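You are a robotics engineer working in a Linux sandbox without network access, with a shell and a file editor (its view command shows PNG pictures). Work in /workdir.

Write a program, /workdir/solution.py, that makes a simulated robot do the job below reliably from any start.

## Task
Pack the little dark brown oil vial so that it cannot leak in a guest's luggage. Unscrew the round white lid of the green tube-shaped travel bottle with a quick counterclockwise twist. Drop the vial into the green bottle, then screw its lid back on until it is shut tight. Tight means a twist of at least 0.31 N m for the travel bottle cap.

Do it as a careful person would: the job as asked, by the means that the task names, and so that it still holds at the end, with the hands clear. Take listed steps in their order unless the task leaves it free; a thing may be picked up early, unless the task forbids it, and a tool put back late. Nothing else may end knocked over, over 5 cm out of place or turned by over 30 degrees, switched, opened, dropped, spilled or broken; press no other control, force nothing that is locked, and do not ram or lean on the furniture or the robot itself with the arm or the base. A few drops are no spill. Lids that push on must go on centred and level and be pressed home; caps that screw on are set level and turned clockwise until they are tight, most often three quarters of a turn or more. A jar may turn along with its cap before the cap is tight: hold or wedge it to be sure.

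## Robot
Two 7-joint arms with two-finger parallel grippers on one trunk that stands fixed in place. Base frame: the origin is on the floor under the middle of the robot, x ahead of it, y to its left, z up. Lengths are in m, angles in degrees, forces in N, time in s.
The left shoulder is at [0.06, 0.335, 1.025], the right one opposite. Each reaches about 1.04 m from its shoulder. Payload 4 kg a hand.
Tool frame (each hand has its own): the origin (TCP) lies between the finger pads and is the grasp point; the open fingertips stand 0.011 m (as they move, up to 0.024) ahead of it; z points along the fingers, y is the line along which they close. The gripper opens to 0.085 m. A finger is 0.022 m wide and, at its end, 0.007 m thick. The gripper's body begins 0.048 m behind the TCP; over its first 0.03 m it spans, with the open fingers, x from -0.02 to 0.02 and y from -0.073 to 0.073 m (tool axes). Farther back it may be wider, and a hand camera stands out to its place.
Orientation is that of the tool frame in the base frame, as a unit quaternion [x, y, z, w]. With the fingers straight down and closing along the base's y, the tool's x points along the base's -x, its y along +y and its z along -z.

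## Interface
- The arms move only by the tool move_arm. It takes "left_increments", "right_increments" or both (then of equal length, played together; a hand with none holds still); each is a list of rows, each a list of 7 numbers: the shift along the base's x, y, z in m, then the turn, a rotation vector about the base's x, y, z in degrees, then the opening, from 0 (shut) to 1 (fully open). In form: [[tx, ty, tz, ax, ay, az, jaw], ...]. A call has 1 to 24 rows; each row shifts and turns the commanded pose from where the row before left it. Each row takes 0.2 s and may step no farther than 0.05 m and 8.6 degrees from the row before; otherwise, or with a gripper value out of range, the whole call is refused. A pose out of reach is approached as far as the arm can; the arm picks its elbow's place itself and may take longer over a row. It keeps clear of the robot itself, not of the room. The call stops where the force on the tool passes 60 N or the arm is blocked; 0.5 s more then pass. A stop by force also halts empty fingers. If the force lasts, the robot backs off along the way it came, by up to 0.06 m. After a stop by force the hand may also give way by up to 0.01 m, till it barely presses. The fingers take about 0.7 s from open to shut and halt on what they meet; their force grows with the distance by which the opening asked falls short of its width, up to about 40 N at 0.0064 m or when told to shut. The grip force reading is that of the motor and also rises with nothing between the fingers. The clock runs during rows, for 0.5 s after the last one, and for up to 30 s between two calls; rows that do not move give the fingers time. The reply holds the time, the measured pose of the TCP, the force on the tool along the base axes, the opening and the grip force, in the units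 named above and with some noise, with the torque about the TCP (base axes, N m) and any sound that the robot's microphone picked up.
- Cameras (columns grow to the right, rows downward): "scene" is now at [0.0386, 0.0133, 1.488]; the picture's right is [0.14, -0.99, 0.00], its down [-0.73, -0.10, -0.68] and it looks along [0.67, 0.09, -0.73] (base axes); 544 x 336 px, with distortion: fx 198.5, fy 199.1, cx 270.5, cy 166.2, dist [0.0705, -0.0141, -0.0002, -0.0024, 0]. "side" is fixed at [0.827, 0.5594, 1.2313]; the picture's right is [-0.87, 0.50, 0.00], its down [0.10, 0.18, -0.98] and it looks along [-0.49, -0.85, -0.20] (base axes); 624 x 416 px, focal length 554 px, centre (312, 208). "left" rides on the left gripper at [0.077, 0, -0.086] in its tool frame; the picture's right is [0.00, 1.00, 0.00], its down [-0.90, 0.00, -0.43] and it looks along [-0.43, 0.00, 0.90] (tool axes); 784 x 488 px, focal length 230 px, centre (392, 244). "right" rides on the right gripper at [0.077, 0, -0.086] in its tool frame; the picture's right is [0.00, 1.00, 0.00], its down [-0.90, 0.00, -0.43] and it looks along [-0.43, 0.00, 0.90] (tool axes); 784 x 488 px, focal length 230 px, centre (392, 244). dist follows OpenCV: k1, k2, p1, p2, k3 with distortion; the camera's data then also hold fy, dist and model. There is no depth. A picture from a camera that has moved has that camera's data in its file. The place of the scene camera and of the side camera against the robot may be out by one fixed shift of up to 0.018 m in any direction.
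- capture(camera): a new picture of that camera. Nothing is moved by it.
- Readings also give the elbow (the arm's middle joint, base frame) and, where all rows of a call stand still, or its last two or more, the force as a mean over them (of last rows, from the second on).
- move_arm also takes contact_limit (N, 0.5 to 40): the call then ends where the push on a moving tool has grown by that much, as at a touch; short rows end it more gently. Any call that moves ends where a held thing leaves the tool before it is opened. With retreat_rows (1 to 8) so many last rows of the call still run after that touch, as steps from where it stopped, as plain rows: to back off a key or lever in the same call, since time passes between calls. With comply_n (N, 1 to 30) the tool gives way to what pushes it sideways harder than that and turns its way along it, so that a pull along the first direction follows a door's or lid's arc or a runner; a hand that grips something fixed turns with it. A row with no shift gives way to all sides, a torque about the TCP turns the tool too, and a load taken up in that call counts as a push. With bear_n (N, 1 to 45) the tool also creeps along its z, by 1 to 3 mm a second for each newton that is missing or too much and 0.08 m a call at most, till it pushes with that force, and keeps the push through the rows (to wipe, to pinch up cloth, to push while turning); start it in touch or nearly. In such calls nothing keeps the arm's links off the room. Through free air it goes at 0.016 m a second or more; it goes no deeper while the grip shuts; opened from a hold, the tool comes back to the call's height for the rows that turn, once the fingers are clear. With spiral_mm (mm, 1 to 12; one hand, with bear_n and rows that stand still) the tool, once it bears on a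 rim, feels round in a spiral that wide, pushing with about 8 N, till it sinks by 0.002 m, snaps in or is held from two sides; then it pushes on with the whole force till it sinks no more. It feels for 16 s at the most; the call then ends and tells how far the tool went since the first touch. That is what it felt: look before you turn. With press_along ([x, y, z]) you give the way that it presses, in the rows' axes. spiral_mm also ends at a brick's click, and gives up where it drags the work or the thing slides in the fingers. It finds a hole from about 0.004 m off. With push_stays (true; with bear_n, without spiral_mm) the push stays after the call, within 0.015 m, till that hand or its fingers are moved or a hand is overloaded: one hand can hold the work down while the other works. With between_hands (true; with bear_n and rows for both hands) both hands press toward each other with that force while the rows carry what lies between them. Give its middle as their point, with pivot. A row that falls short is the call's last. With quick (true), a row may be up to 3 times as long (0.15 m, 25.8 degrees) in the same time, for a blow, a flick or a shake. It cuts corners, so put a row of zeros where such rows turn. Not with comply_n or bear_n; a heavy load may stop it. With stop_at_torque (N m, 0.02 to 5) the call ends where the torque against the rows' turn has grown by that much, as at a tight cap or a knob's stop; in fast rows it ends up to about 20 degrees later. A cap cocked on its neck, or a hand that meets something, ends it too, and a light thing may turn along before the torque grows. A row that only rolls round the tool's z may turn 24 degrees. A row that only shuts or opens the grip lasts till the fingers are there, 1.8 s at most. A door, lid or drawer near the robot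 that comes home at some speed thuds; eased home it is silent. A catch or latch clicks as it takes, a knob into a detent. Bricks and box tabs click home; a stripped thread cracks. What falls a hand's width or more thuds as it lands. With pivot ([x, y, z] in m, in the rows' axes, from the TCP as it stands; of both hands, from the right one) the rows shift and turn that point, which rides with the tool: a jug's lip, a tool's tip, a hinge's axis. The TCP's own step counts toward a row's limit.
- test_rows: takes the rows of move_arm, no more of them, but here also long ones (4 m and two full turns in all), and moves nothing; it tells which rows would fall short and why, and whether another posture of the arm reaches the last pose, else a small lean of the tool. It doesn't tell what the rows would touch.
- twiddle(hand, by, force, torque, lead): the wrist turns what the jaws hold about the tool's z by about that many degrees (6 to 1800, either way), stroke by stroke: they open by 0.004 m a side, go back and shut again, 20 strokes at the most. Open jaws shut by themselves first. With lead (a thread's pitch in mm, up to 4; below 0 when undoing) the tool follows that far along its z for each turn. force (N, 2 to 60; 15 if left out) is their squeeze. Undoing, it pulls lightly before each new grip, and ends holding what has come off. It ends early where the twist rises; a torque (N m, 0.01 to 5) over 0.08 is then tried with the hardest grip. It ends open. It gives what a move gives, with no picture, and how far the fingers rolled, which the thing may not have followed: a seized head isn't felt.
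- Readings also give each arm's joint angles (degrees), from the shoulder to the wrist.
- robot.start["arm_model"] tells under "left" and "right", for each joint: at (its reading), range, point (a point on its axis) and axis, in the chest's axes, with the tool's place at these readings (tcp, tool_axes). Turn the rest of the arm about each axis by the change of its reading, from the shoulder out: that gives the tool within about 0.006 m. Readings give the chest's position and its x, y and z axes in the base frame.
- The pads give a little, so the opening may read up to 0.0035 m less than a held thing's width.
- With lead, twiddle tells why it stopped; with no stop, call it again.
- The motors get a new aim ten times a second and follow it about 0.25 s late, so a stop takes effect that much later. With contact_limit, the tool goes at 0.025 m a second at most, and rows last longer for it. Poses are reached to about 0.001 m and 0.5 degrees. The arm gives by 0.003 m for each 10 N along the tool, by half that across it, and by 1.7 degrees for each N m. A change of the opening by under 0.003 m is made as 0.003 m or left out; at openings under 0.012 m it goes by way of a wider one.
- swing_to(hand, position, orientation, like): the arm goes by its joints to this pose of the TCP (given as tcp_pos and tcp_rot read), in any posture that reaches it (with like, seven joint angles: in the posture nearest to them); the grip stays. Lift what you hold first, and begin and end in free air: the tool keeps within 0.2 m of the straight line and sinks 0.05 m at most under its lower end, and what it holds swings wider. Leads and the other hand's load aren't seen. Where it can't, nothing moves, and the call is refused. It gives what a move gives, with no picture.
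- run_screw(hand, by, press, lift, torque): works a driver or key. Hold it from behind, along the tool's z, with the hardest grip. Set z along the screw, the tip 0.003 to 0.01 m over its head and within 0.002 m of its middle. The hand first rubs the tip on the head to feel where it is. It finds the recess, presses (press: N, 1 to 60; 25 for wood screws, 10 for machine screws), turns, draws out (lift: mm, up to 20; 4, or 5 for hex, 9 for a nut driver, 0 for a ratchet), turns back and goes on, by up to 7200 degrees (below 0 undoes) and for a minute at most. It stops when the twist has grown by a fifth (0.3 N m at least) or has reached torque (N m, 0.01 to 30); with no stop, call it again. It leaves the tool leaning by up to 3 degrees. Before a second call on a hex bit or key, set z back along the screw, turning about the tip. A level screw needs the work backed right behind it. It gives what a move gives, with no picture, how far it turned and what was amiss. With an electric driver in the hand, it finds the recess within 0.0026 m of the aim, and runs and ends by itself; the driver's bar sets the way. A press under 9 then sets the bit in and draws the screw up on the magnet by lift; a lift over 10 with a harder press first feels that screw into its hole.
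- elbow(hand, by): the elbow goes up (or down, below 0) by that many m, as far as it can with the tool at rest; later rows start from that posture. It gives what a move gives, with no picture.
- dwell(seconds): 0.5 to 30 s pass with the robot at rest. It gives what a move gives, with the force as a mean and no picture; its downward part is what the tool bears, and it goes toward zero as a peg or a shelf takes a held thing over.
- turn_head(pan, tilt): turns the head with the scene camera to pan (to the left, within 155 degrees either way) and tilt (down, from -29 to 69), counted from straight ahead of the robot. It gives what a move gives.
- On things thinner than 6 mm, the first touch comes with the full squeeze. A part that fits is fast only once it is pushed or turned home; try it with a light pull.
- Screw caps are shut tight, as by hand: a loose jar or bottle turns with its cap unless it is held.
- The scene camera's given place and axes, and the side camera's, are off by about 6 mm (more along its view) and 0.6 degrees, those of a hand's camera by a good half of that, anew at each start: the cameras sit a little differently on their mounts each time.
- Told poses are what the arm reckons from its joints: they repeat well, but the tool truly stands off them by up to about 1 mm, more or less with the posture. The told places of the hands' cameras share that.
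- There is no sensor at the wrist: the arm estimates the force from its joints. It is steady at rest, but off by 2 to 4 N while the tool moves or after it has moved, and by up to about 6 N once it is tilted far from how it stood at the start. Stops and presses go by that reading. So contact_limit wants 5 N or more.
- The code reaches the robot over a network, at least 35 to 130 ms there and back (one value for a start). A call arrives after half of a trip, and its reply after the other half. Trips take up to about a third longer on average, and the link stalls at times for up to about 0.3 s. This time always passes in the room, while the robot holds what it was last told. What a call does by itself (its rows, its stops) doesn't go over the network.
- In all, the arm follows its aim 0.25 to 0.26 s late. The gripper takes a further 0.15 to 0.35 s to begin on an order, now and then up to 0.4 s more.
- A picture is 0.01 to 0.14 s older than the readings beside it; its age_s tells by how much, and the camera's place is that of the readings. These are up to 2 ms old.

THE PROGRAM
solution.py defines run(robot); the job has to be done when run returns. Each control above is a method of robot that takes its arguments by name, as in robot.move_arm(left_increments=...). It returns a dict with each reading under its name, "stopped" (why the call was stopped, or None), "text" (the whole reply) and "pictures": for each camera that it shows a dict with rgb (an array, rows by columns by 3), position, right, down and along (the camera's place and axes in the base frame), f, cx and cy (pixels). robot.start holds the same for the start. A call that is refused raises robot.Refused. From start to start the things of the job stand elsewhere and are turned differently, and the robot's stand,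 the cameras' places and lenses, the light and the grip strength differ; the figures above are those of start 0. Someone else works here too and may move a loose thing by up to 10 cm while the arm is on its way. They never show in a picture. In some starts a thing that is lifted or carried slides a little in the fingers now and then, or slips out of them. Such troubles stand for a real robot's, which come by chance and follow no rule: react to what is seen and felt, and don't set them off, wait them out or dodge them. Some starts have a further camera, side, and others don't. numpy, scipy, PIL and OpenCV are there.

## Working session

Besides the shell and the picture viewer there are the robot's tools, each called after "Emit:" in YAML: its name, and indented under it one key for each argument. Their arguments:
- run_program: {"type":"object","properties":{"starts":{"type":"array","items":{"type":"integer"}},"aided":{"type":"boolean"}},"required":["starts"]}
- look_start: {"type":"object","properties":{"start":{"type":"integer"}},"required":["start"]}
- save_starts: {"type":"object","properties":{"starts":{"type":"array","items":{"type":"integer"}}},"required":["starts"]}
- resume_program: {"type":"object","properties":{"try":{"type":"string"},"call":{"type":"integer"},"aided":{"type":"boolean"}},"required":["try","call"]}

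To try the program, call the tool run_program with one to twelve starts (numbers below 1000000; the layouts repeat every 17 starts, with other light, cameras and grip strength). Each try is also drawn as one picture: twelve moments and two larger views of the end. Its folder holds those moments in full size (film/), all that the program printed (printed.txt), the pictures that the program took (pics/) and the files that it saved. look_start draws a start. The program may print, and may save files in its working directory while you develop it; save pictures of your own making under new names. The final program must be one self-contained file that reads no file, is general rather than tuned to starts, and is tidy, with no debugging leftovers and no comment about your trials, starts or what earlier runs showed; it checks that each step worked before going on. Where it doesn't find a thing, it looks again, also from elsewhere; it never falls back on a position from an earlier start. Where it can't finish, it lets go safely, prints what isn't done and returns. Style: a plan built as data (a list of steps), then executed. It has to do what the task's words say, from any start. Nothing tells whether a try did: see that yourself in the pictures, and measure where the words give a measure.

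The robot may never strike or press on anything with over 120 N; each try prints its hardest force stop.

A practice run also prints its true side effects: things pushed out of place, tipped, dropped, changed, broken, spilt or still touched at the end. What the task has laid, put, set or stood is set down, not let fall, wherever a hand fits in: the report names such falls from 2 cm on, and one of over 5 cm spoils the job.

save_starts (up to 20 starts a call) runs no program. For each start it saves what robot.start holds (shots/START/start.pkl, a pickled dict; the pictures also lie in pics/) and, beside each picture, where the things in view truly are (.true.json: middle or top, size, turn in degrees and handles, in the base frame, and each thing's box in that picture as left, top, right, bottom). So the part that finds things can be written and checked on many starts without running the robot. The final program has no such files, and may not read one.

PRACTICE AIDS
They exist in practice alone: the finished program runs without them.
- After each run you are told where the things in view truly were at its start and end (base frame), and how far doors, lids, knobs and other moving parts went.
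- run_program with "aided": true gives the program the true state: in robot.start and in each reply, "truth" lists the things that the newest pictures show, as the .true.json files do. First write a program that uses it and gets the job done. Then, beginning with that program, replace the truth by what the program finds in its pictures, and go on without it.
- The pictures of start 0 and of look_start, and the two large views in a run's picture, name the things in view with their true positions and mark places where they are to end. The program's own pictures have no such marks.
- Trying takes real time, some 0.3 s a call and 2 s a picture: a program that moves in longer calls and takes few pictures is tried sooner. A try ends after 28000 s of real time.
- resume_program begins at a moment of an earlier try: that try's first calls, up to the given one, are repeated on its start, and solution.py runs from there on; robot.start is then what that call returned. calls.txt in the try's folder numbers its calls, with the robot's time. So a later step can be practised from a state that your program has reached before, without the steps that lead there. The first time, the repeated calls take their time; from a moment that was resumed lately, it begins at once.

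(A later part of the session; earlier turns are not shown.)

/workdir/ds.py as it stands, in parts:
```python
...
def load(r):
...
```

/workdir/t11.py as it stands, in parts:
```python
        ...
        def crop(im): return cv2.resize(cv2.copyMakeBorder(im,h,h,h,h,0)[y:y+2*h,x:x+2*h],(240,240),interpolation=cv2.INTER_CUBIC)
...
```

View /workdir/runs/047_start131/film.png

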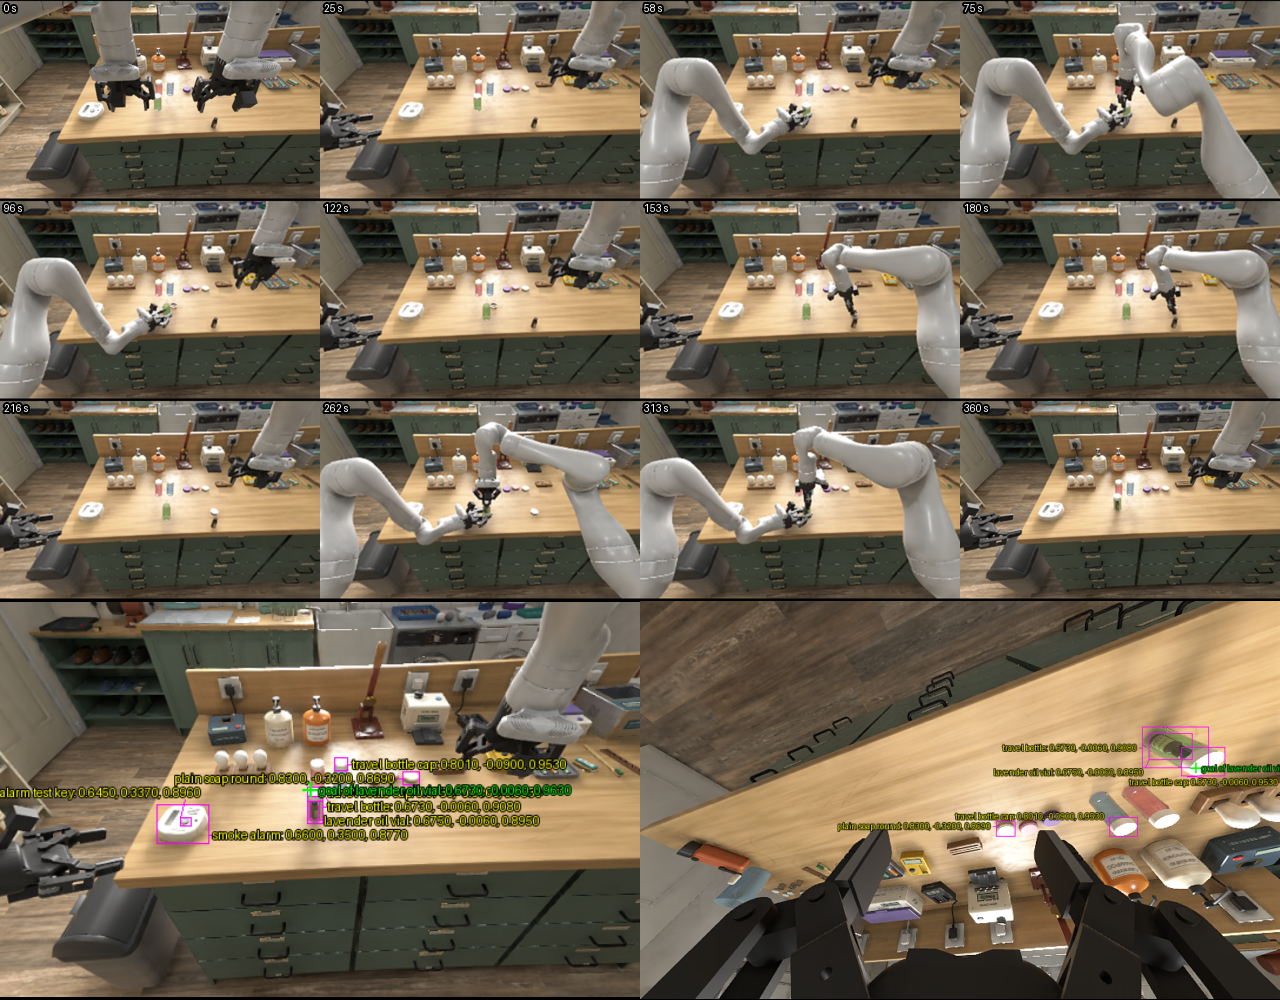

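View /workdir/runs/047_start124/film.png

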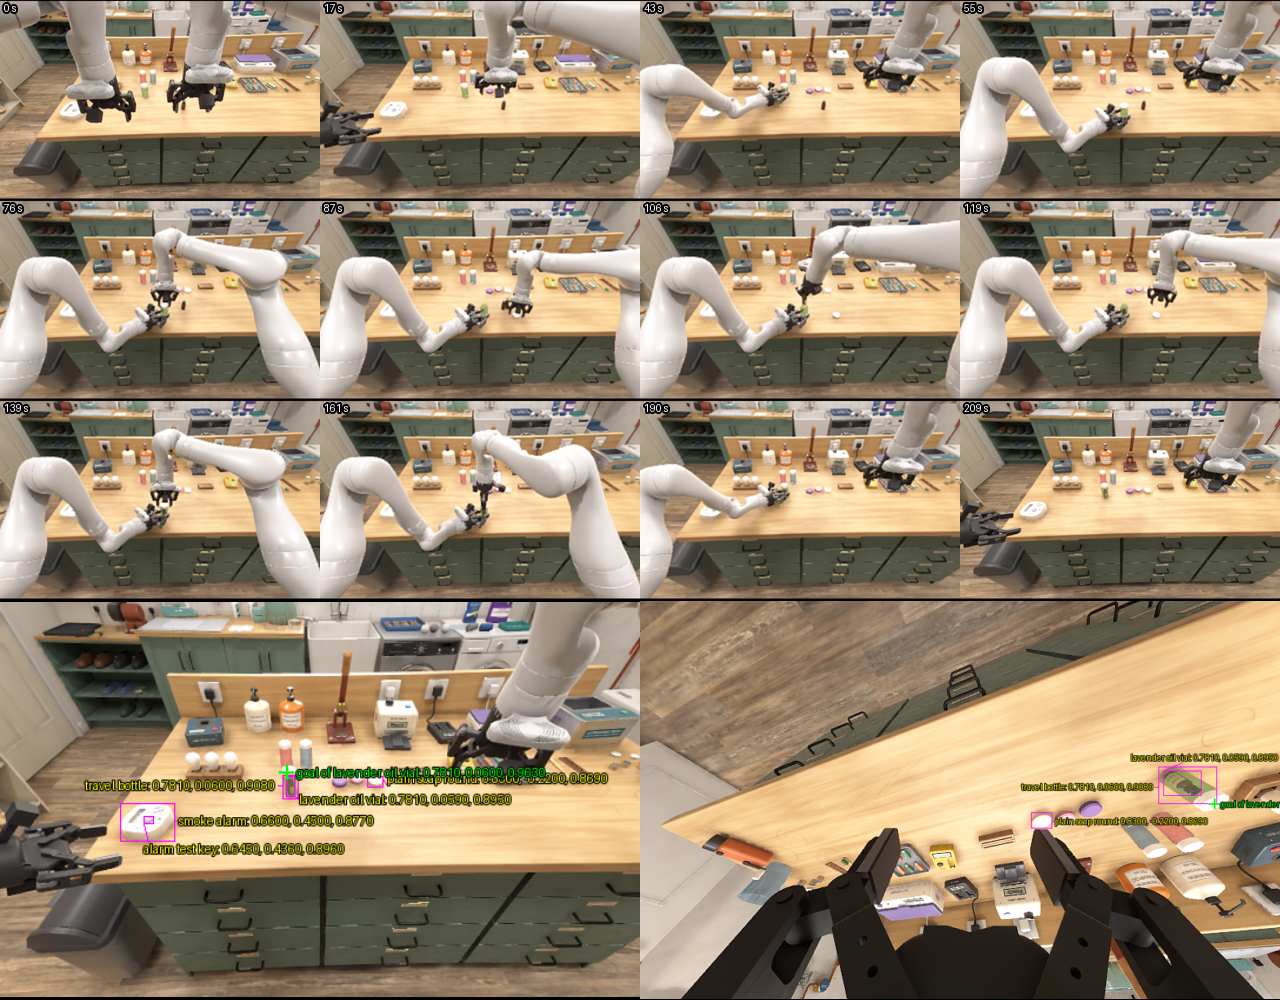

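Emit:
run_program:
  starts: [135,136,137,138,139,140,141,142,143,144,145,146]

```text
start 135: the program ran to its end; ended at 186 s after 102 calls; force stops 0; side effects: none; picture: runs/048_start135/film.png
truly, at the start (base frame, m): travel bottle middle [0.636, 0.01, 0.908], turned -34.0 degrees; lavender oil vial middle [0.534, -0.151, 0.891], turned 47.0 degrees; travel bottle cap middle [0.636, 0.01, 0.953], turned -34.0 degrees
truly, at the end (base frame, m): travel bottle middle [0.635, 0.01, 0.908], turned -26.0 degrees; lavender oil vial middle [0.636, 0.009, 0.895], turned 31.0 degrees; alarm test key middle [0.645, 0.387, 0.896], slid to -0.0 (shut 0.0, open 0.003); smoke alarm middle [0.66, 0.4, 0.877], turned -100.0 degrees; travel bottle cap middle [0.635, 0.01, 0.953], turned -7.0 degrees; plain soap round middle [0.83, -0.27, 0.869], turned 90.0 degrees; travel bottle cap middle [0.77, -0.04, 0.953], turned 90.0 degrees
truly, parts that move: alarm test key slides from 0 (shut) to 3 (open) mm: -0 at the start, -0 to -0 on the way, -0 at the end; spare cells drawer slides from 0 (shut) to 304 (open) mm: 0 at the start, 0 to 0 on the way, 0 at the end; spare soaps drawer slides from 0 (shut) to 304 (open) mm: 0 at the start, 0 to 0 on the way, 0 at the end; shampoo refill pump slides from 0 (shut) to 16 (open) mm: -0 at the start, -0 to -0 on the way, -0 at the end; door keys drawer slides from 0 (shut) to 304 (open) mm: 0 at the start, 0 to 0 on the way, 0 at the end
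Done: the vial is in the bottle and the lid is tight.

start 136: the program ran to its end; ended at 187 s after 104 calls; force stops 0; side effects: none; picture: runs/048_start136/film.png
truly, at the start (base frame, m): travel bottle middle [0.667, -0.002, 0.908], turned -36.0 degrees; lavender oil vial middle [0.522, -0.149, 0.891], turned -8.0 degrees; travel bottle cap middle [0.667, -0.002, 0.953], turned -36.0 degrees
truly, at the end (base frame, m): travel bottle middle [0.667, -0.002, 0.908], turned -36.0 degrees; lavender oil vial middle [0.666, -0.002, 0.895], turned -3.0 degrees; alarm test key middle [0.645, 0.386, 0.896], slid to -0.0 (shut 0.0, open 0.003); smoke alarm middle [0.66, 0.4, 0.877], turned -100.0 degrees; travel bottle cap middle [0.667, -0.002, 0.953], turned -5.0 degrees; travel bottle cap middle [0.734, -0.04, 0.953], turned 90.0 degrees; plain soap round middle [0.83, -0.27, 0.869], turned 90.0 degrees; travel bottle middle [0.734, -0.04, 0.908], turned 90.0 degrees
truly, parts that move: alarm test key slides from 0 (shut) to 3 (open) mm: -0 at the start, -0 to -0 on the way, -0 at the end; spare cells drawer slides from 0 (shut) to 304 (open) mm: 0 at the start, 0 to 0 on the way, 0 at the end; shampoo refill pump slides from 0 (shut) to 16 (open) mm: -0 at the start, -0 to -0 on the way, -0 at the end; spare soaps drawer slides from 0 (shut) to 304 (open) mm: 0 at the start, 0 to 0 on the way, 0 at the end
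Done: the vial is in the bottle and the lid is tight.

start 137: the program ran to its end; ended at 208 s after 105 calls; force stops 0; side effects: none; picture: runs/048_start137/film.png
truly, at the start (base frame, m): travel bottle middle [0.626, -0.023, 0.908], turned -169.0 degrees; lavender oil vial middle [0.651, -0.076, 0.891], turned 175.0 degrees; travel bottle cap middle [0.626, -0.023, 0.953], turned -169.0 degrees; alarm test key middle [0.595, 0.386, 0.896], slid to -0.0 (shut 0.0, open 0.003); travel bottle cap middle [0.749, 0.03, 0.953], turned 90.0 degrees; smoke alarm middle [0.61, 0.4, 0.877], turned -100.0 degrees; travel bottle cap middle [0.749, -0.04, 0.953], turned 90.0 degrees; travel bottle middle [0.749, 0.03, 0.908], turned 90.0 degrees; travel bottle middle [0.749, -0.04, 0.908], turned 90.0 degrees
truly, at the end (base frame, m): travel bottle middle [0.626, -0.023, 0.908], turned -168.0 degrees; lavender oil vial middle [0.625, -0.023, 0.895], turned 104.0 degrees; alarm test key middle [0.595, 0.386, 0.896], slid to -0.0 (shut 0.0, open 0.003); smoke alarm middle [0.61, 0.4, 0.877], turned -100.0 degrees; travel bottle cap middle [0.626, -0.023, 0.953], turned -136.0 degrees; plain soap round middle [0.78, -0.27, 0.869], turned 90.0 degrees; plain soap round middle [0.795, -0.21, 0.869], turned 90.0 degrees; card stand middle [0.819, -0.4, 0.871], turned 90.0 degrees; travel bottle cap middle [0.749, -0.04, 0.953], turned 90.0 degrees; plain soap round middle [0.78, -0.15, 0.869], turned 90.0 degrees; light bulb middle [0.84, 0.33, 0.907], turned 90.0 degrees
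truly, parts that move: alarm test key slides from 0 (shut) to 3 (open) mm: -0 at the start, -0 to -0 on the way, -0 at the end; spare cells drawer slides from 0 (shut) to 304 (open) mm: 0 at the start, 0 to 0 on the way, 0 at the end; spare soaps drawer slides from 0 (shut) to 304 (open) mm: 0 at the start, 0 to 0 on the way, 0 at the end; shampoo refill pump slides from 0 (shut) to 16 (open) mm: -0 at the start, -0 to -0 on the way, -0 at the end
Done: the vial is in the bottle and the lid is tight.

start 138: the program ran to its end; ended at 194 s after 104 calls; force stops 0; side effects: none; picture: runs/048_start138/film.png
truly, at the start (base frame, m): travel bottle middle [0.669, 0.055, 0.908], turned -155.0 degrees; lavender oil vial middle [0.57, -0.164, 0.891], turned 88.0 degrees; travel bottle cap middle [0.669, 0.055, 0.953], turned -155.0 degrees
truly, at the end (base frame, m): travel bottle middle [0.669, 0.055, 0.908], turned -155.0 degrees; lavender oil vial middle [0.668, 0.054, 0.895], turned 109.0 degrees; alarm test key middle [0.645, 0.387, 0.896], slid to -0.0 (shut 0.0, open 0.003); smoke alarm middle [0.66, 0.4, 0.877], turned -100.0 degrees; travel bottle cap middle [0.669, 0.055, 0.953], turned -126.0 degrees; plain soap round middle [0.83, -0.27, 0.869], turned 90.0 degrees
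truly, parts that move: alarm test key slides from 0 (shut) to 3 (open) mm: -0 at the start, -0 to -0 on the way, -0 at the end; spare cells drawer slides from 0 (shut) to 304 (open) mm: 0 at the start, 0 to 0 on the way, 0 at the end; tap parts drawer slides from 0 (shut) to 304 (open) mm: 0 at the start, 0 to 0 on the way, 0 at the end; spare soaps drawer slides from 0 (shut) to 304 (open) mm: 0 at the start, 0 to 0 on the way, 0 at the end
Done: the vial is in the bottle and the lid is tight.

start 139: the program ran to its end; ended at 191 s after 108 calls; force stops 0; side effects: none; picture: runs/048_start139/film.png
truly, at the start (base frame, m): travel bottle middle [0.56, -0.024, 0.908], turned 74.0 degrees; lavender oil vial middle [0.514, -0.182, 0.891], turned 9.0 degrees; travel bottle cap middle [0.56, -0.024, 0.953], turned 74.0 degrees; travel bottle cap middle [0.697, -0.02, 0.953], turned 90.0 degrees; travel bottle cap middle [0.697, -0.09, 0.953], turned 90.0 degrees
truly, at the end (base frame, m): travel bottle middle [0.56, -0.024, 0.908], turned 74.0 degrees; lavender oil vial middle [0.56, -0.024, 0.895], turned 6.0 degrees; alarm test key middle [0.645, 0.337, 0.896], slid to -0.0 (shut 0.0, open 0.003); smoke alarm middle [0.66, 0.35, 0.877], turned -100.0 degrees; travel bottle cap middle [0.697, -0.09, 0.953], turned 90.0 degrees; travel bottle cap middle [0.56, -0.024, 0.953], turned 109.0 degrees; travel bottle middle [0.697, -0.09, 0.908], turned 90.0 degrees; travel bottle cap middle [0.697, -0.02, 0.953], turned 90.0 degrees; plain soap round middle [0.83, -0.32, 0.869], turned 90.0 degrees; travel bottle middle [0.697, -0.02, 0.908], turned 90.0 degrees
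truly, parts that move: alarm test key slides from 0 (shut) to 3 (open) mm: -0 at the start, -0 to -0 on the way, -0 at the end; spare cells drawer slides from 0 (shut) to 304 (open) mm: 0 at the start, 0 to 0 on the way, 0 at the end; shampoo refill pump slides from 0 (shut) to 16 (open) mm: -0 at the start, -0 to -0 on the way, -0 at the end; spare soaps drawer slides from 0 (shut) to 304 (open) mm: 0 at the start, 0 to 0 on the way, 0 at the end
Done: the vial is in the bottle and the lid is tight.

start 140: the program ran to its end; ended at 191 s after 105 calls; force stops 0; side effects: none; picture: runs/048_start140/film.png
truly, at the start (base frame, m): travel bottle middle [0.586, 0.228, 0.908], turned -170.0 degrees; lavender oil vial middle [0.634, -0.039, 0.891], turned -51.0 degrees; travel bottle cap middle [0.586, 0.228, 0.953], turned -170.0 degrees; alarm test key middle [0.645, 0.437, 0.896], slid to -0.0 (shut 0.0, open 0.003); smoke alarm middle [0.66, 0.45, 0.877], turned -100.0 degrees
truly, at the end (base frame, m): travel bottle middle [0.585, 0.228, 0.908], turned -175.0 degrees; lavender oil vial middle [0.584, 0.229, 0.895], turned -126.0 degrees; travel bottle cap middle [0.585, 0.228, 0.953], turned -146.0 degrees; alarm test key middle [0.645, 0.437, 0.896], slid to -0.0 (shut 0.0, open 0.003); smoke alarm middle [0.66, 0.45, 0.877], turned -100.0 degrees; plain soap round middle [0.83, -0.22, 0.869], turned 90.0 degrees
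truly, parts that move: alarm test key slides from 0 (shut) to 3 (open) mm: -0 at the start, -0 to -0 on the way, -0 at the end; spare cells drawer slides from 0 (shut) to 304 (open) mm: 0 at the start, 0 to 0 on the way, 0 at the end; tap parts drawer slides from 0 (shut) to 304 (open) mm: 0 at the start, 0 to 0 on the way, 0 at the end; spare soaps drawer slides from 0 (shut) to 304 (open) mm: 0 at the start, 0 to 0 on the way, 0 at the end
Done: the vial is in the bottle and the lid is tight.

start 141: the program ran to its end; ended at 198 s after 107 calls; force stops 0; side effects: none; picture: runs/048_start141/film.png
truly, at the start (base frame, m): travel bottle middle [0.78, 0.06, 0.908], turned 9.0 degrees; lavender oil vial middle [0.669, -0.167, 0.891], turned 44.0 degrees; alarm test key middle [0.645, 0.436, 0.896], slid to -0.0 (shut 0.0, open 0.003); travel bottle cap middle [0.78, 0.06, 0.953], turned 9.0 degrees; smoke alarm middle [0.66, 0.45, 0.877], turned -100.0 degrees
truly, at the end (base frame, m): travel bottle middle [0.781, 0.06, 0.908], turned 3.0 degrees; lavender oil vial middle [0.778, 0.062, 0.895], turned -50.0 degrees; alarm test key middle [0.645, 0.436, 0.896], slid to -0.0 (shut 0.0, open 0.003); smoke alarm middle [0.66, 0.45, 0.877], turned -100.0 degrees; plain soap round middle [0.83, -0.22, 0.869], turned 90.0 degrees
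truly, parts that move: alarm test key slides from 0 (shut) to 3 (open) mm: -0 at the start, -0 to -0 on the way, -0 at the end; spare cells drawer slides from 0 (shut) to 304 (open) mm: 0 at the start, 0 to 0 on the way, 0 at the end; spare soaps drawer slides from 0 (shut) to 304 (open) mm: 0 at the start, 0 to 0 on the way, 0 at the end; door keys drawer slides from 0 (shut) to 304 (open) mm: 0 at the start, 0 to 0 on the way, 0 at the end
Done: the vial is in the bottle and the lid is tight.

start 142: the program ran to its end; ended at 220 s after 120 calls; force stops 0; side effects: none; picture: runs/048_start142/film.png
truly, at the start (base frame, m): travel bottle middle [0.563, 0.022, 0.908], turned -136.0 degrees; lavender oil vial middle [0.576, -0.039, 0.891], turned 174.0 degrees; travel bottle cap middle [0.563, 0.022, 0.953], turned -136.0 degrees; travel bottle cap middle [0.722, -0.04, 0.953], turned 90.0 degrees; travel bottle middle [0.722, -0.04, 0.908], turned 90.0 degrees; travel bottle cap middle [0.722, 0.03, 0.953], turned 90.0 degrees; travel bottle middle [0.722, 0.03, 0.908], turned 90.0 degrees
truly, at the end (base frame, m): travel bottle middle [0.563, 0.022, 0.908], turned -136.0 degrees; lavender oil vial middle [0.563, 0.021, 0.895], turned 164.0 degrees; alarm test key middle [0.645, 0.386, 0.896], slid to -0.0 (shut 0.0, open 0.003); smoke alarm middle [0.66, 0.4, 0.877], turned -100.0 degrees; travel bottle cap middle [0.563, 0.022, 0.953], turned -103.0 degrees; travel bottle cap middle [0.722, -0.04, 0.953], turned 90.0 degrees; plain soap round middle [0.83, -0.27, 0.869], turned 90.0 degrees; travel bottle middle [0.722, -0.04, 0.908], turned 90.0 degrees
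truly, parts that move: alarm test key slides from 0 (shut) to 3 (open) mm: -0 at the start, -0 to -0 on the way, -0 at the end; shampoo refill pump slides from 0 (shut) to 16 (open) mm: -0 at the start, -0 to -0 on the way, -0 at the end; spare cells drawer slides from 0 (shut) to 304 (open) mm: 0 at the start, 0 to 0 on the way, 0 at the end; spare soaps drawer slides from 0 (shut) to 304 (open) mm: 0 at the start, 0 to 0 on the way, 0 at the end; door keys drawer slides from 0 (shut) to 304 (open) mm: 0 at the start, 0 to 0 on the way, 0 at the end; tap parts drawer slides from 0 (shut) to 304 (open) mm: 0 at the start, 0 to 0 on the way, 0 at the end
Done: the vial is in the bottle and the lid is tight.

start 143: the program ran to its end; ended at 208 s after 106 calls; force stops 0; side effects: none; picture: runs/048_start143/film.png
truly, at the start (base frame, m): travel bottle middle [0.673, 0.142, 0.908], turned 12.0 degrees; lavender oil vial middle [0.714, -0.12, 0.891], turned 173.0 degrees; travel bottle cap middle [0.673, 0.142, 0.953], turned 12.0 degrees; alarm test key middle [0.695, 0.437, 0.896], slid to -0.0 (shut 0.0, open 0.003)
truly, at the end (base frame, m): travel bottle middle [0.672, 0.142, 0.908], turned 12.0 degrees; lavender oil vial middle [0.672, 0.142, 0.895], turned 134.0 degrees; alarm test key middle [0.695, 0.437, 0.896], slid to -0.0 (shut 0.0, open 0.003); travel bottle cap middle [0.672, 0.142, 0.953], turned 45.0 degrees; smoke alarm middle [0.71, 0.45, 0.877], turned -100.0 degrees
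truly, parts that move: alarm test key slides from 0 (shut) to 3 (open) mm: -0 at the start, -0 to -0 on the way, -0 at the end; spare cells drawer slides from 0 (shut) to 304 (open) mm: 0 at the start, 0 to 0 on the way, 0 at the end; tap parts drawer slides from 0 (shut) to 304 (open) mm: 0 at the start, 0 to 0 on the way, 0 at the end; spare soaps drawer slides from 0 (shut) to 304 (open) mm: 0 at the start, 0 to 0 on the way, 0 at the end; door keys drawer slides from 0 (shut) to 304 (open) mm: 0 at the start, 0 to 0 on the way, 0 at the end
Done: the vial is in the bottle and the lid is tight.

start 144: the program ran to its end; ended at 186 s after 104 calls; force stops 0; side effects: none; picture: runs/048_start144/film.png
truly, at the start (base frame, m): travel bottle middle [0.677, -0.063, 0.908], turned -34.0 degrees; lavender oil vial middle [0.608, -0.249, 0.891], turned -23.0 degrees; travel bottle cap middle [0.677, -0.063, 0.953], turned -34.0 degrees
truly, at the end (base frame, m): travel bottle middle [0.677, -0.063, 0.908], turned -35.0 degrees; lavender oil vial middle [0.676, -0.063, 0.895], turned -12.0 degrees; alarm test key middle [0.645, 0.337, 0.896], slid to -0.0 (shut 0.0, open 0.003); smoke alarm middle [0.66, 0.35, 0.877], turned -100.0 degrees; travel bottle cap middle [0.677, -0.063, 0.953], turned 4.0 degrees; travel bottle cap middle [0.771, -0.09, 0.953], turned 90.0 degrees; plain soap round middle [0.83, -0.32, 0.869], turned 90.0 degrees; travel bottle middle [0.771, -0.09, 0.908], turned 90.0 degrees
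truly, parts that move: alarm test key slides from 0 (shut) to 3 (open) mm: -0 at the start, -0 to -0 on the way, -0 at the end; spare cells drawer slides from 0 (shut) to 304 (open) mm: 0 at the start, 0 to 0 on the way, 0 at the end; shampoo refill pump slides from 0 (shut) to 16 (open) mm: -0 at the start, -0 to -0 on the way, -0 at the end; spare soaps drawer slides from 0 (shut) to 304 (open) mm: 0 at the start, 0 to 0 on the way, 0 at the end
Done: the vial is in the bottle and the lid is tight.

start 145: the program ran to its end; ended at 188 s after 105 calls; force stops 0; side effects: none; picture: runs/048_start145/film.png
truly, at the start (base frame, m): travel bottle middle [0.531, 0.127, 0.908], turned 60.0 degrees; lavender oil vial middle [0.505, -0.13, 0.891], turned -51.0 degrees; travel bottle cap middle [0.531, 0.127, 0.953], turned 60.0 degrees
truly, at the end (base frame, m): travel bottle middle [0.532, 0.126, 0.908], turned 61.0 degrees; lavender oil vial middle [0.532, 0.125, 0.895], turned -37.0 degrees; alarm test key middle [0.595, 0.386, 0.896], slid to -0.0 (shut 0.0, open 0.003); smoke alarm middle [0.61, 0.4, 0.877], turned -100.0 degrees; travel bottle cap middle [0.532, 0.126, 0.953], turned 98.0 degrees; plain soap round middle [0.78, -0.27, 0.869], turned 90.0 degrees; plain soap round middle [0.795, -0.21, 0.869], turned 90.0 degrees; card stand middle [0.819, -0.4, 0.871], turned 90.0 degrees; plain soap round middle [0.78, -0.15, 0.869], turned 90.0 degrees; light bulb middle [0.84, 0.33, 0.907], turned 90.0 degrees
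truly, parts that move: alarm test key slides from 0 (shut) to 3 (open) mm: -0 at the start, -0 to -0 on the way, -0 at the end; spare cells drawer slides from 0 (shut) to 304 (open) mm: 0 at the start, 0 to 0 on the way, 0 at the end; tap parts drawer slides from 0 (shut) to 304 (open) mm: 0 at the start, 0 to 0 on the way, 0 at the end; spare soaps drawer slides from 0 (shut) to 304 (open) mm: 0 at the start, 0 to 0 on the way, 0 at the end
Done: the vial is in the bottle and the lid is tight.

start 146: the program ran to its end; ended at 185 s after 105 calls; force stops 0; side effects: none; picture: runs/048_start146/film.png
truly, at the start (base frame, m): travel bottle middle [0.538, 0.119, 0.908], turned 35.0 degrees; lavender oil vial middle [0.538, -0.086, 0.891], turned 167.0 degrees; travel bottle cap middle [0.538, 0.119, 0.953], turned 35.0 degrees; alarm test key middle [0.645, 0.386, 0.896], slid to -0.0 (shut 0.0, open 0.003); smoke alarm middle [0.66, 0.4, 0.877], turned -100.0 degrees
truly, at the end (base frame, m): travel bottle middle [0.538, 0.122, 0.908], turned 24.0 degrees; lavender oil vial middle [0.537, 0.121, 0.895], turned 149.0 degrees; alarm test key middle [0.645, 0.386, 0.896], slid to -0.0 (shut 0.0, open 0.003); travel bottle cap middle [0.538, 0.122, 0.953], turned 53.0 degrees; smoke alarm middle [0.66, 0.4, 0.877], turned -100.0 degrees; travel bottle cap middle [0.76, -0.04, 0.953], turned 90.0 degrees; plain soap round middle [0.83, -0.27, 0.869], turned 90.0 degrees
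truly, parts that move: alarm test key slides from 0 (shut) to 3 (open) mm: -0 at the start, -0 to -0 on the way, -0 at the end; spare cells drawer slides from 0 (shut) to 304 (open) mm: 0 at the start, 0 to 0 on the way, 0 at the end; tap parts drawer slides from 0 (shut) to 304 (open) mm: 0 at the start, 0 to 0 on the way, 0 at the end; spare soaps drawer slides from 0 (shut) to 304 (open) mm: 0 at the start, 0 to 0 on the way, 0 at the end
Done: the vial is in the bottle and the lid is tight.
```

```bash
cd /workdir && cmp solution.py final_v4.py && echo same; grep -n "#" solution.py | grep -v -- "-----" | cut -c1-170; python - <<'EOF'
import glob, json, numpy as np, cv2
from PIL import Image
P={123:(.586,.228),124:(.781,.06),125:(.563,.022),126:(.674,.143),127:(.676,-.062),128:(.532,.126),129:(.539,.117),130:(.561,.05),131:(.673,-.006),132:(.52,0),133:(.704,.01),134:(.628,-.016),135:(.635,.01),136:(.667,-.002),137:(.626,-.023),138:(.669,.055),139:(.56,-.024)}
ims=[]
for s in range(123,147):
    f=sorted(glob.glob(f'runs/04[78]_start{s}/pics/*_right.png'))[-1]; j=json.load(open(f[:-3]+'json'))
    p=np.array([*P.get(s,P.get(s-17)),.91])-j['position']; z=p@j['along']; ff=j.get('f',230)
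    u,v=int(392+ff*(p@j['right'])/z),int(244+ff*(p@j['down'])/z)
    im=np.array(Image.open(f).convert('RGB').crop((u-60,v-60,u+60,v+60)).resize((200,200),Image.BICUBIC).rotate(180))
    cv2.putText(im,str(s),(4,16),0,.55,(0,0,200),2); ims.append(im)
Image.fromarray(np.vstack([np.hstack(ims[i:i+6]) for i in range(0,24,6)])).save('v/ends.png')
EOF
```

```text
same
152:LID_OVER_MIDDLE = 0.0455  # from the bottle's middle to that of its shut lid
153:VIAL_UNDER_MIDDLE = 0.0135  # from the bottle's middle to that of the vial inside
186:# Edges of a finger pad's dark face: start, end and a step outward (tool axes, y from the face).
489:ROLL_RANGE = 150  # how far a hand that points down rolls either way from facing away from its shoulder
523:        self.azimuth = None  # counts whole turns too; known after the first swing
646:TRAVEL_HEIGHT = 0.15  # over the counter: there the fingers clear all that stands within reach
647:SIDING = np.array([0.6, -0.3, 0.0])  # before the right shoulder, out of the left hand's way
648:MIDWAY = np.array([0.6, 0.0, 0.0])  # within easy reach of both hands
662:ROLLS_AT_TILT = {90: (0, ROLL_RANGE), 65: (0, 100), 45: (0, 60), 115: (70, ROLL_RANGE)}  # within the wrist's limits
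663:TIP_FROM, TIP_TO = 115, 25  # tilts of the right hand for a quarter turn of what it holds
669:PROOF_TORQUE = 0.45  # the 0.31 N m asked for, and a margin for the arm's estimate
697:        self.home = None  # where the bottle was first taken from
698:        self.loose = {}  # lid and vial, while they are on the counter by themselves
701:        self.screwed = THREAD  # by how much the lid is turned on
736:        if missing in (LID, VIAL) and self.opened:  # it may have fallen against the bottle, which then hides it
763:            self.note_bottle(known.centre, counter)  # measured at the lid, which shows far better than the open bottle
805:        view.hidden[:] = 0  # its edges against the fingers count too
951:            if pose.tilt > 90:  # the wrist cannot roll through all angles while it leans that far
1034:        else:  # the fingers have to get down to a cocked lid's lower side
1236:PATIENCE = 5  # with the same trouble so many times in a row, there is no use in going on
```

View /workdir/v/ends.png

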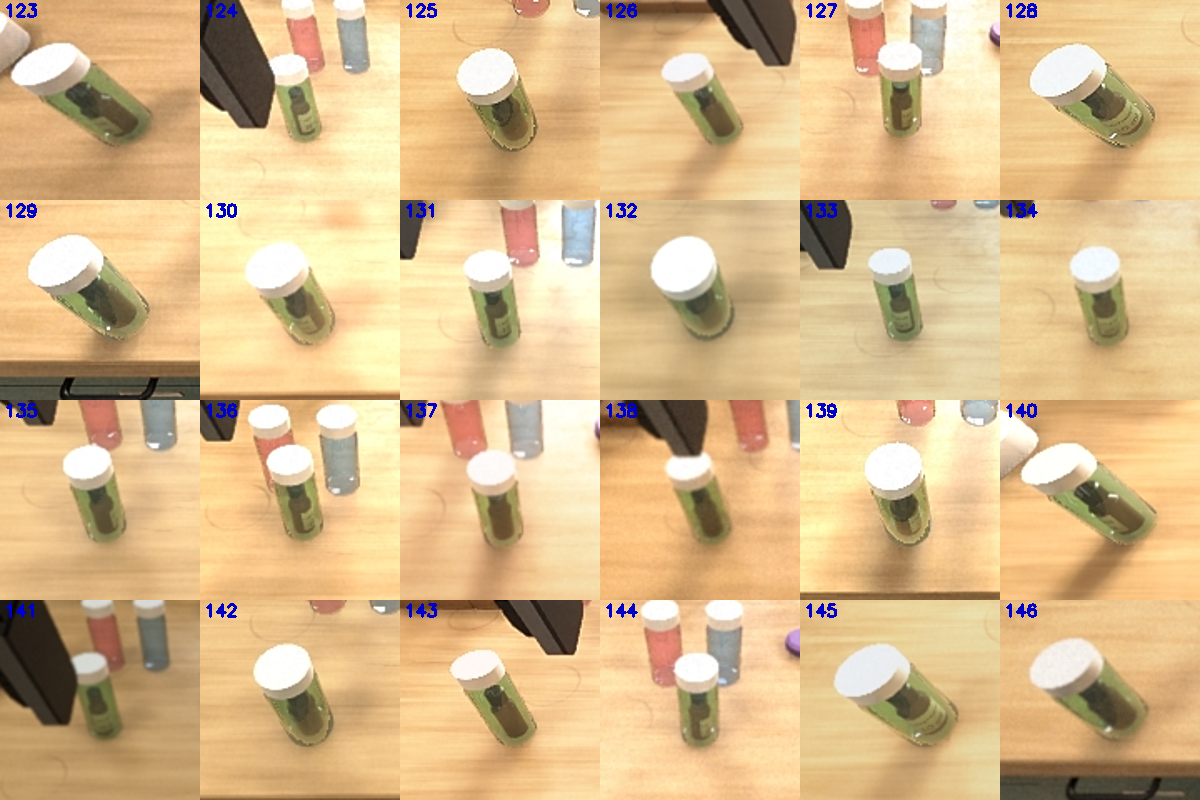

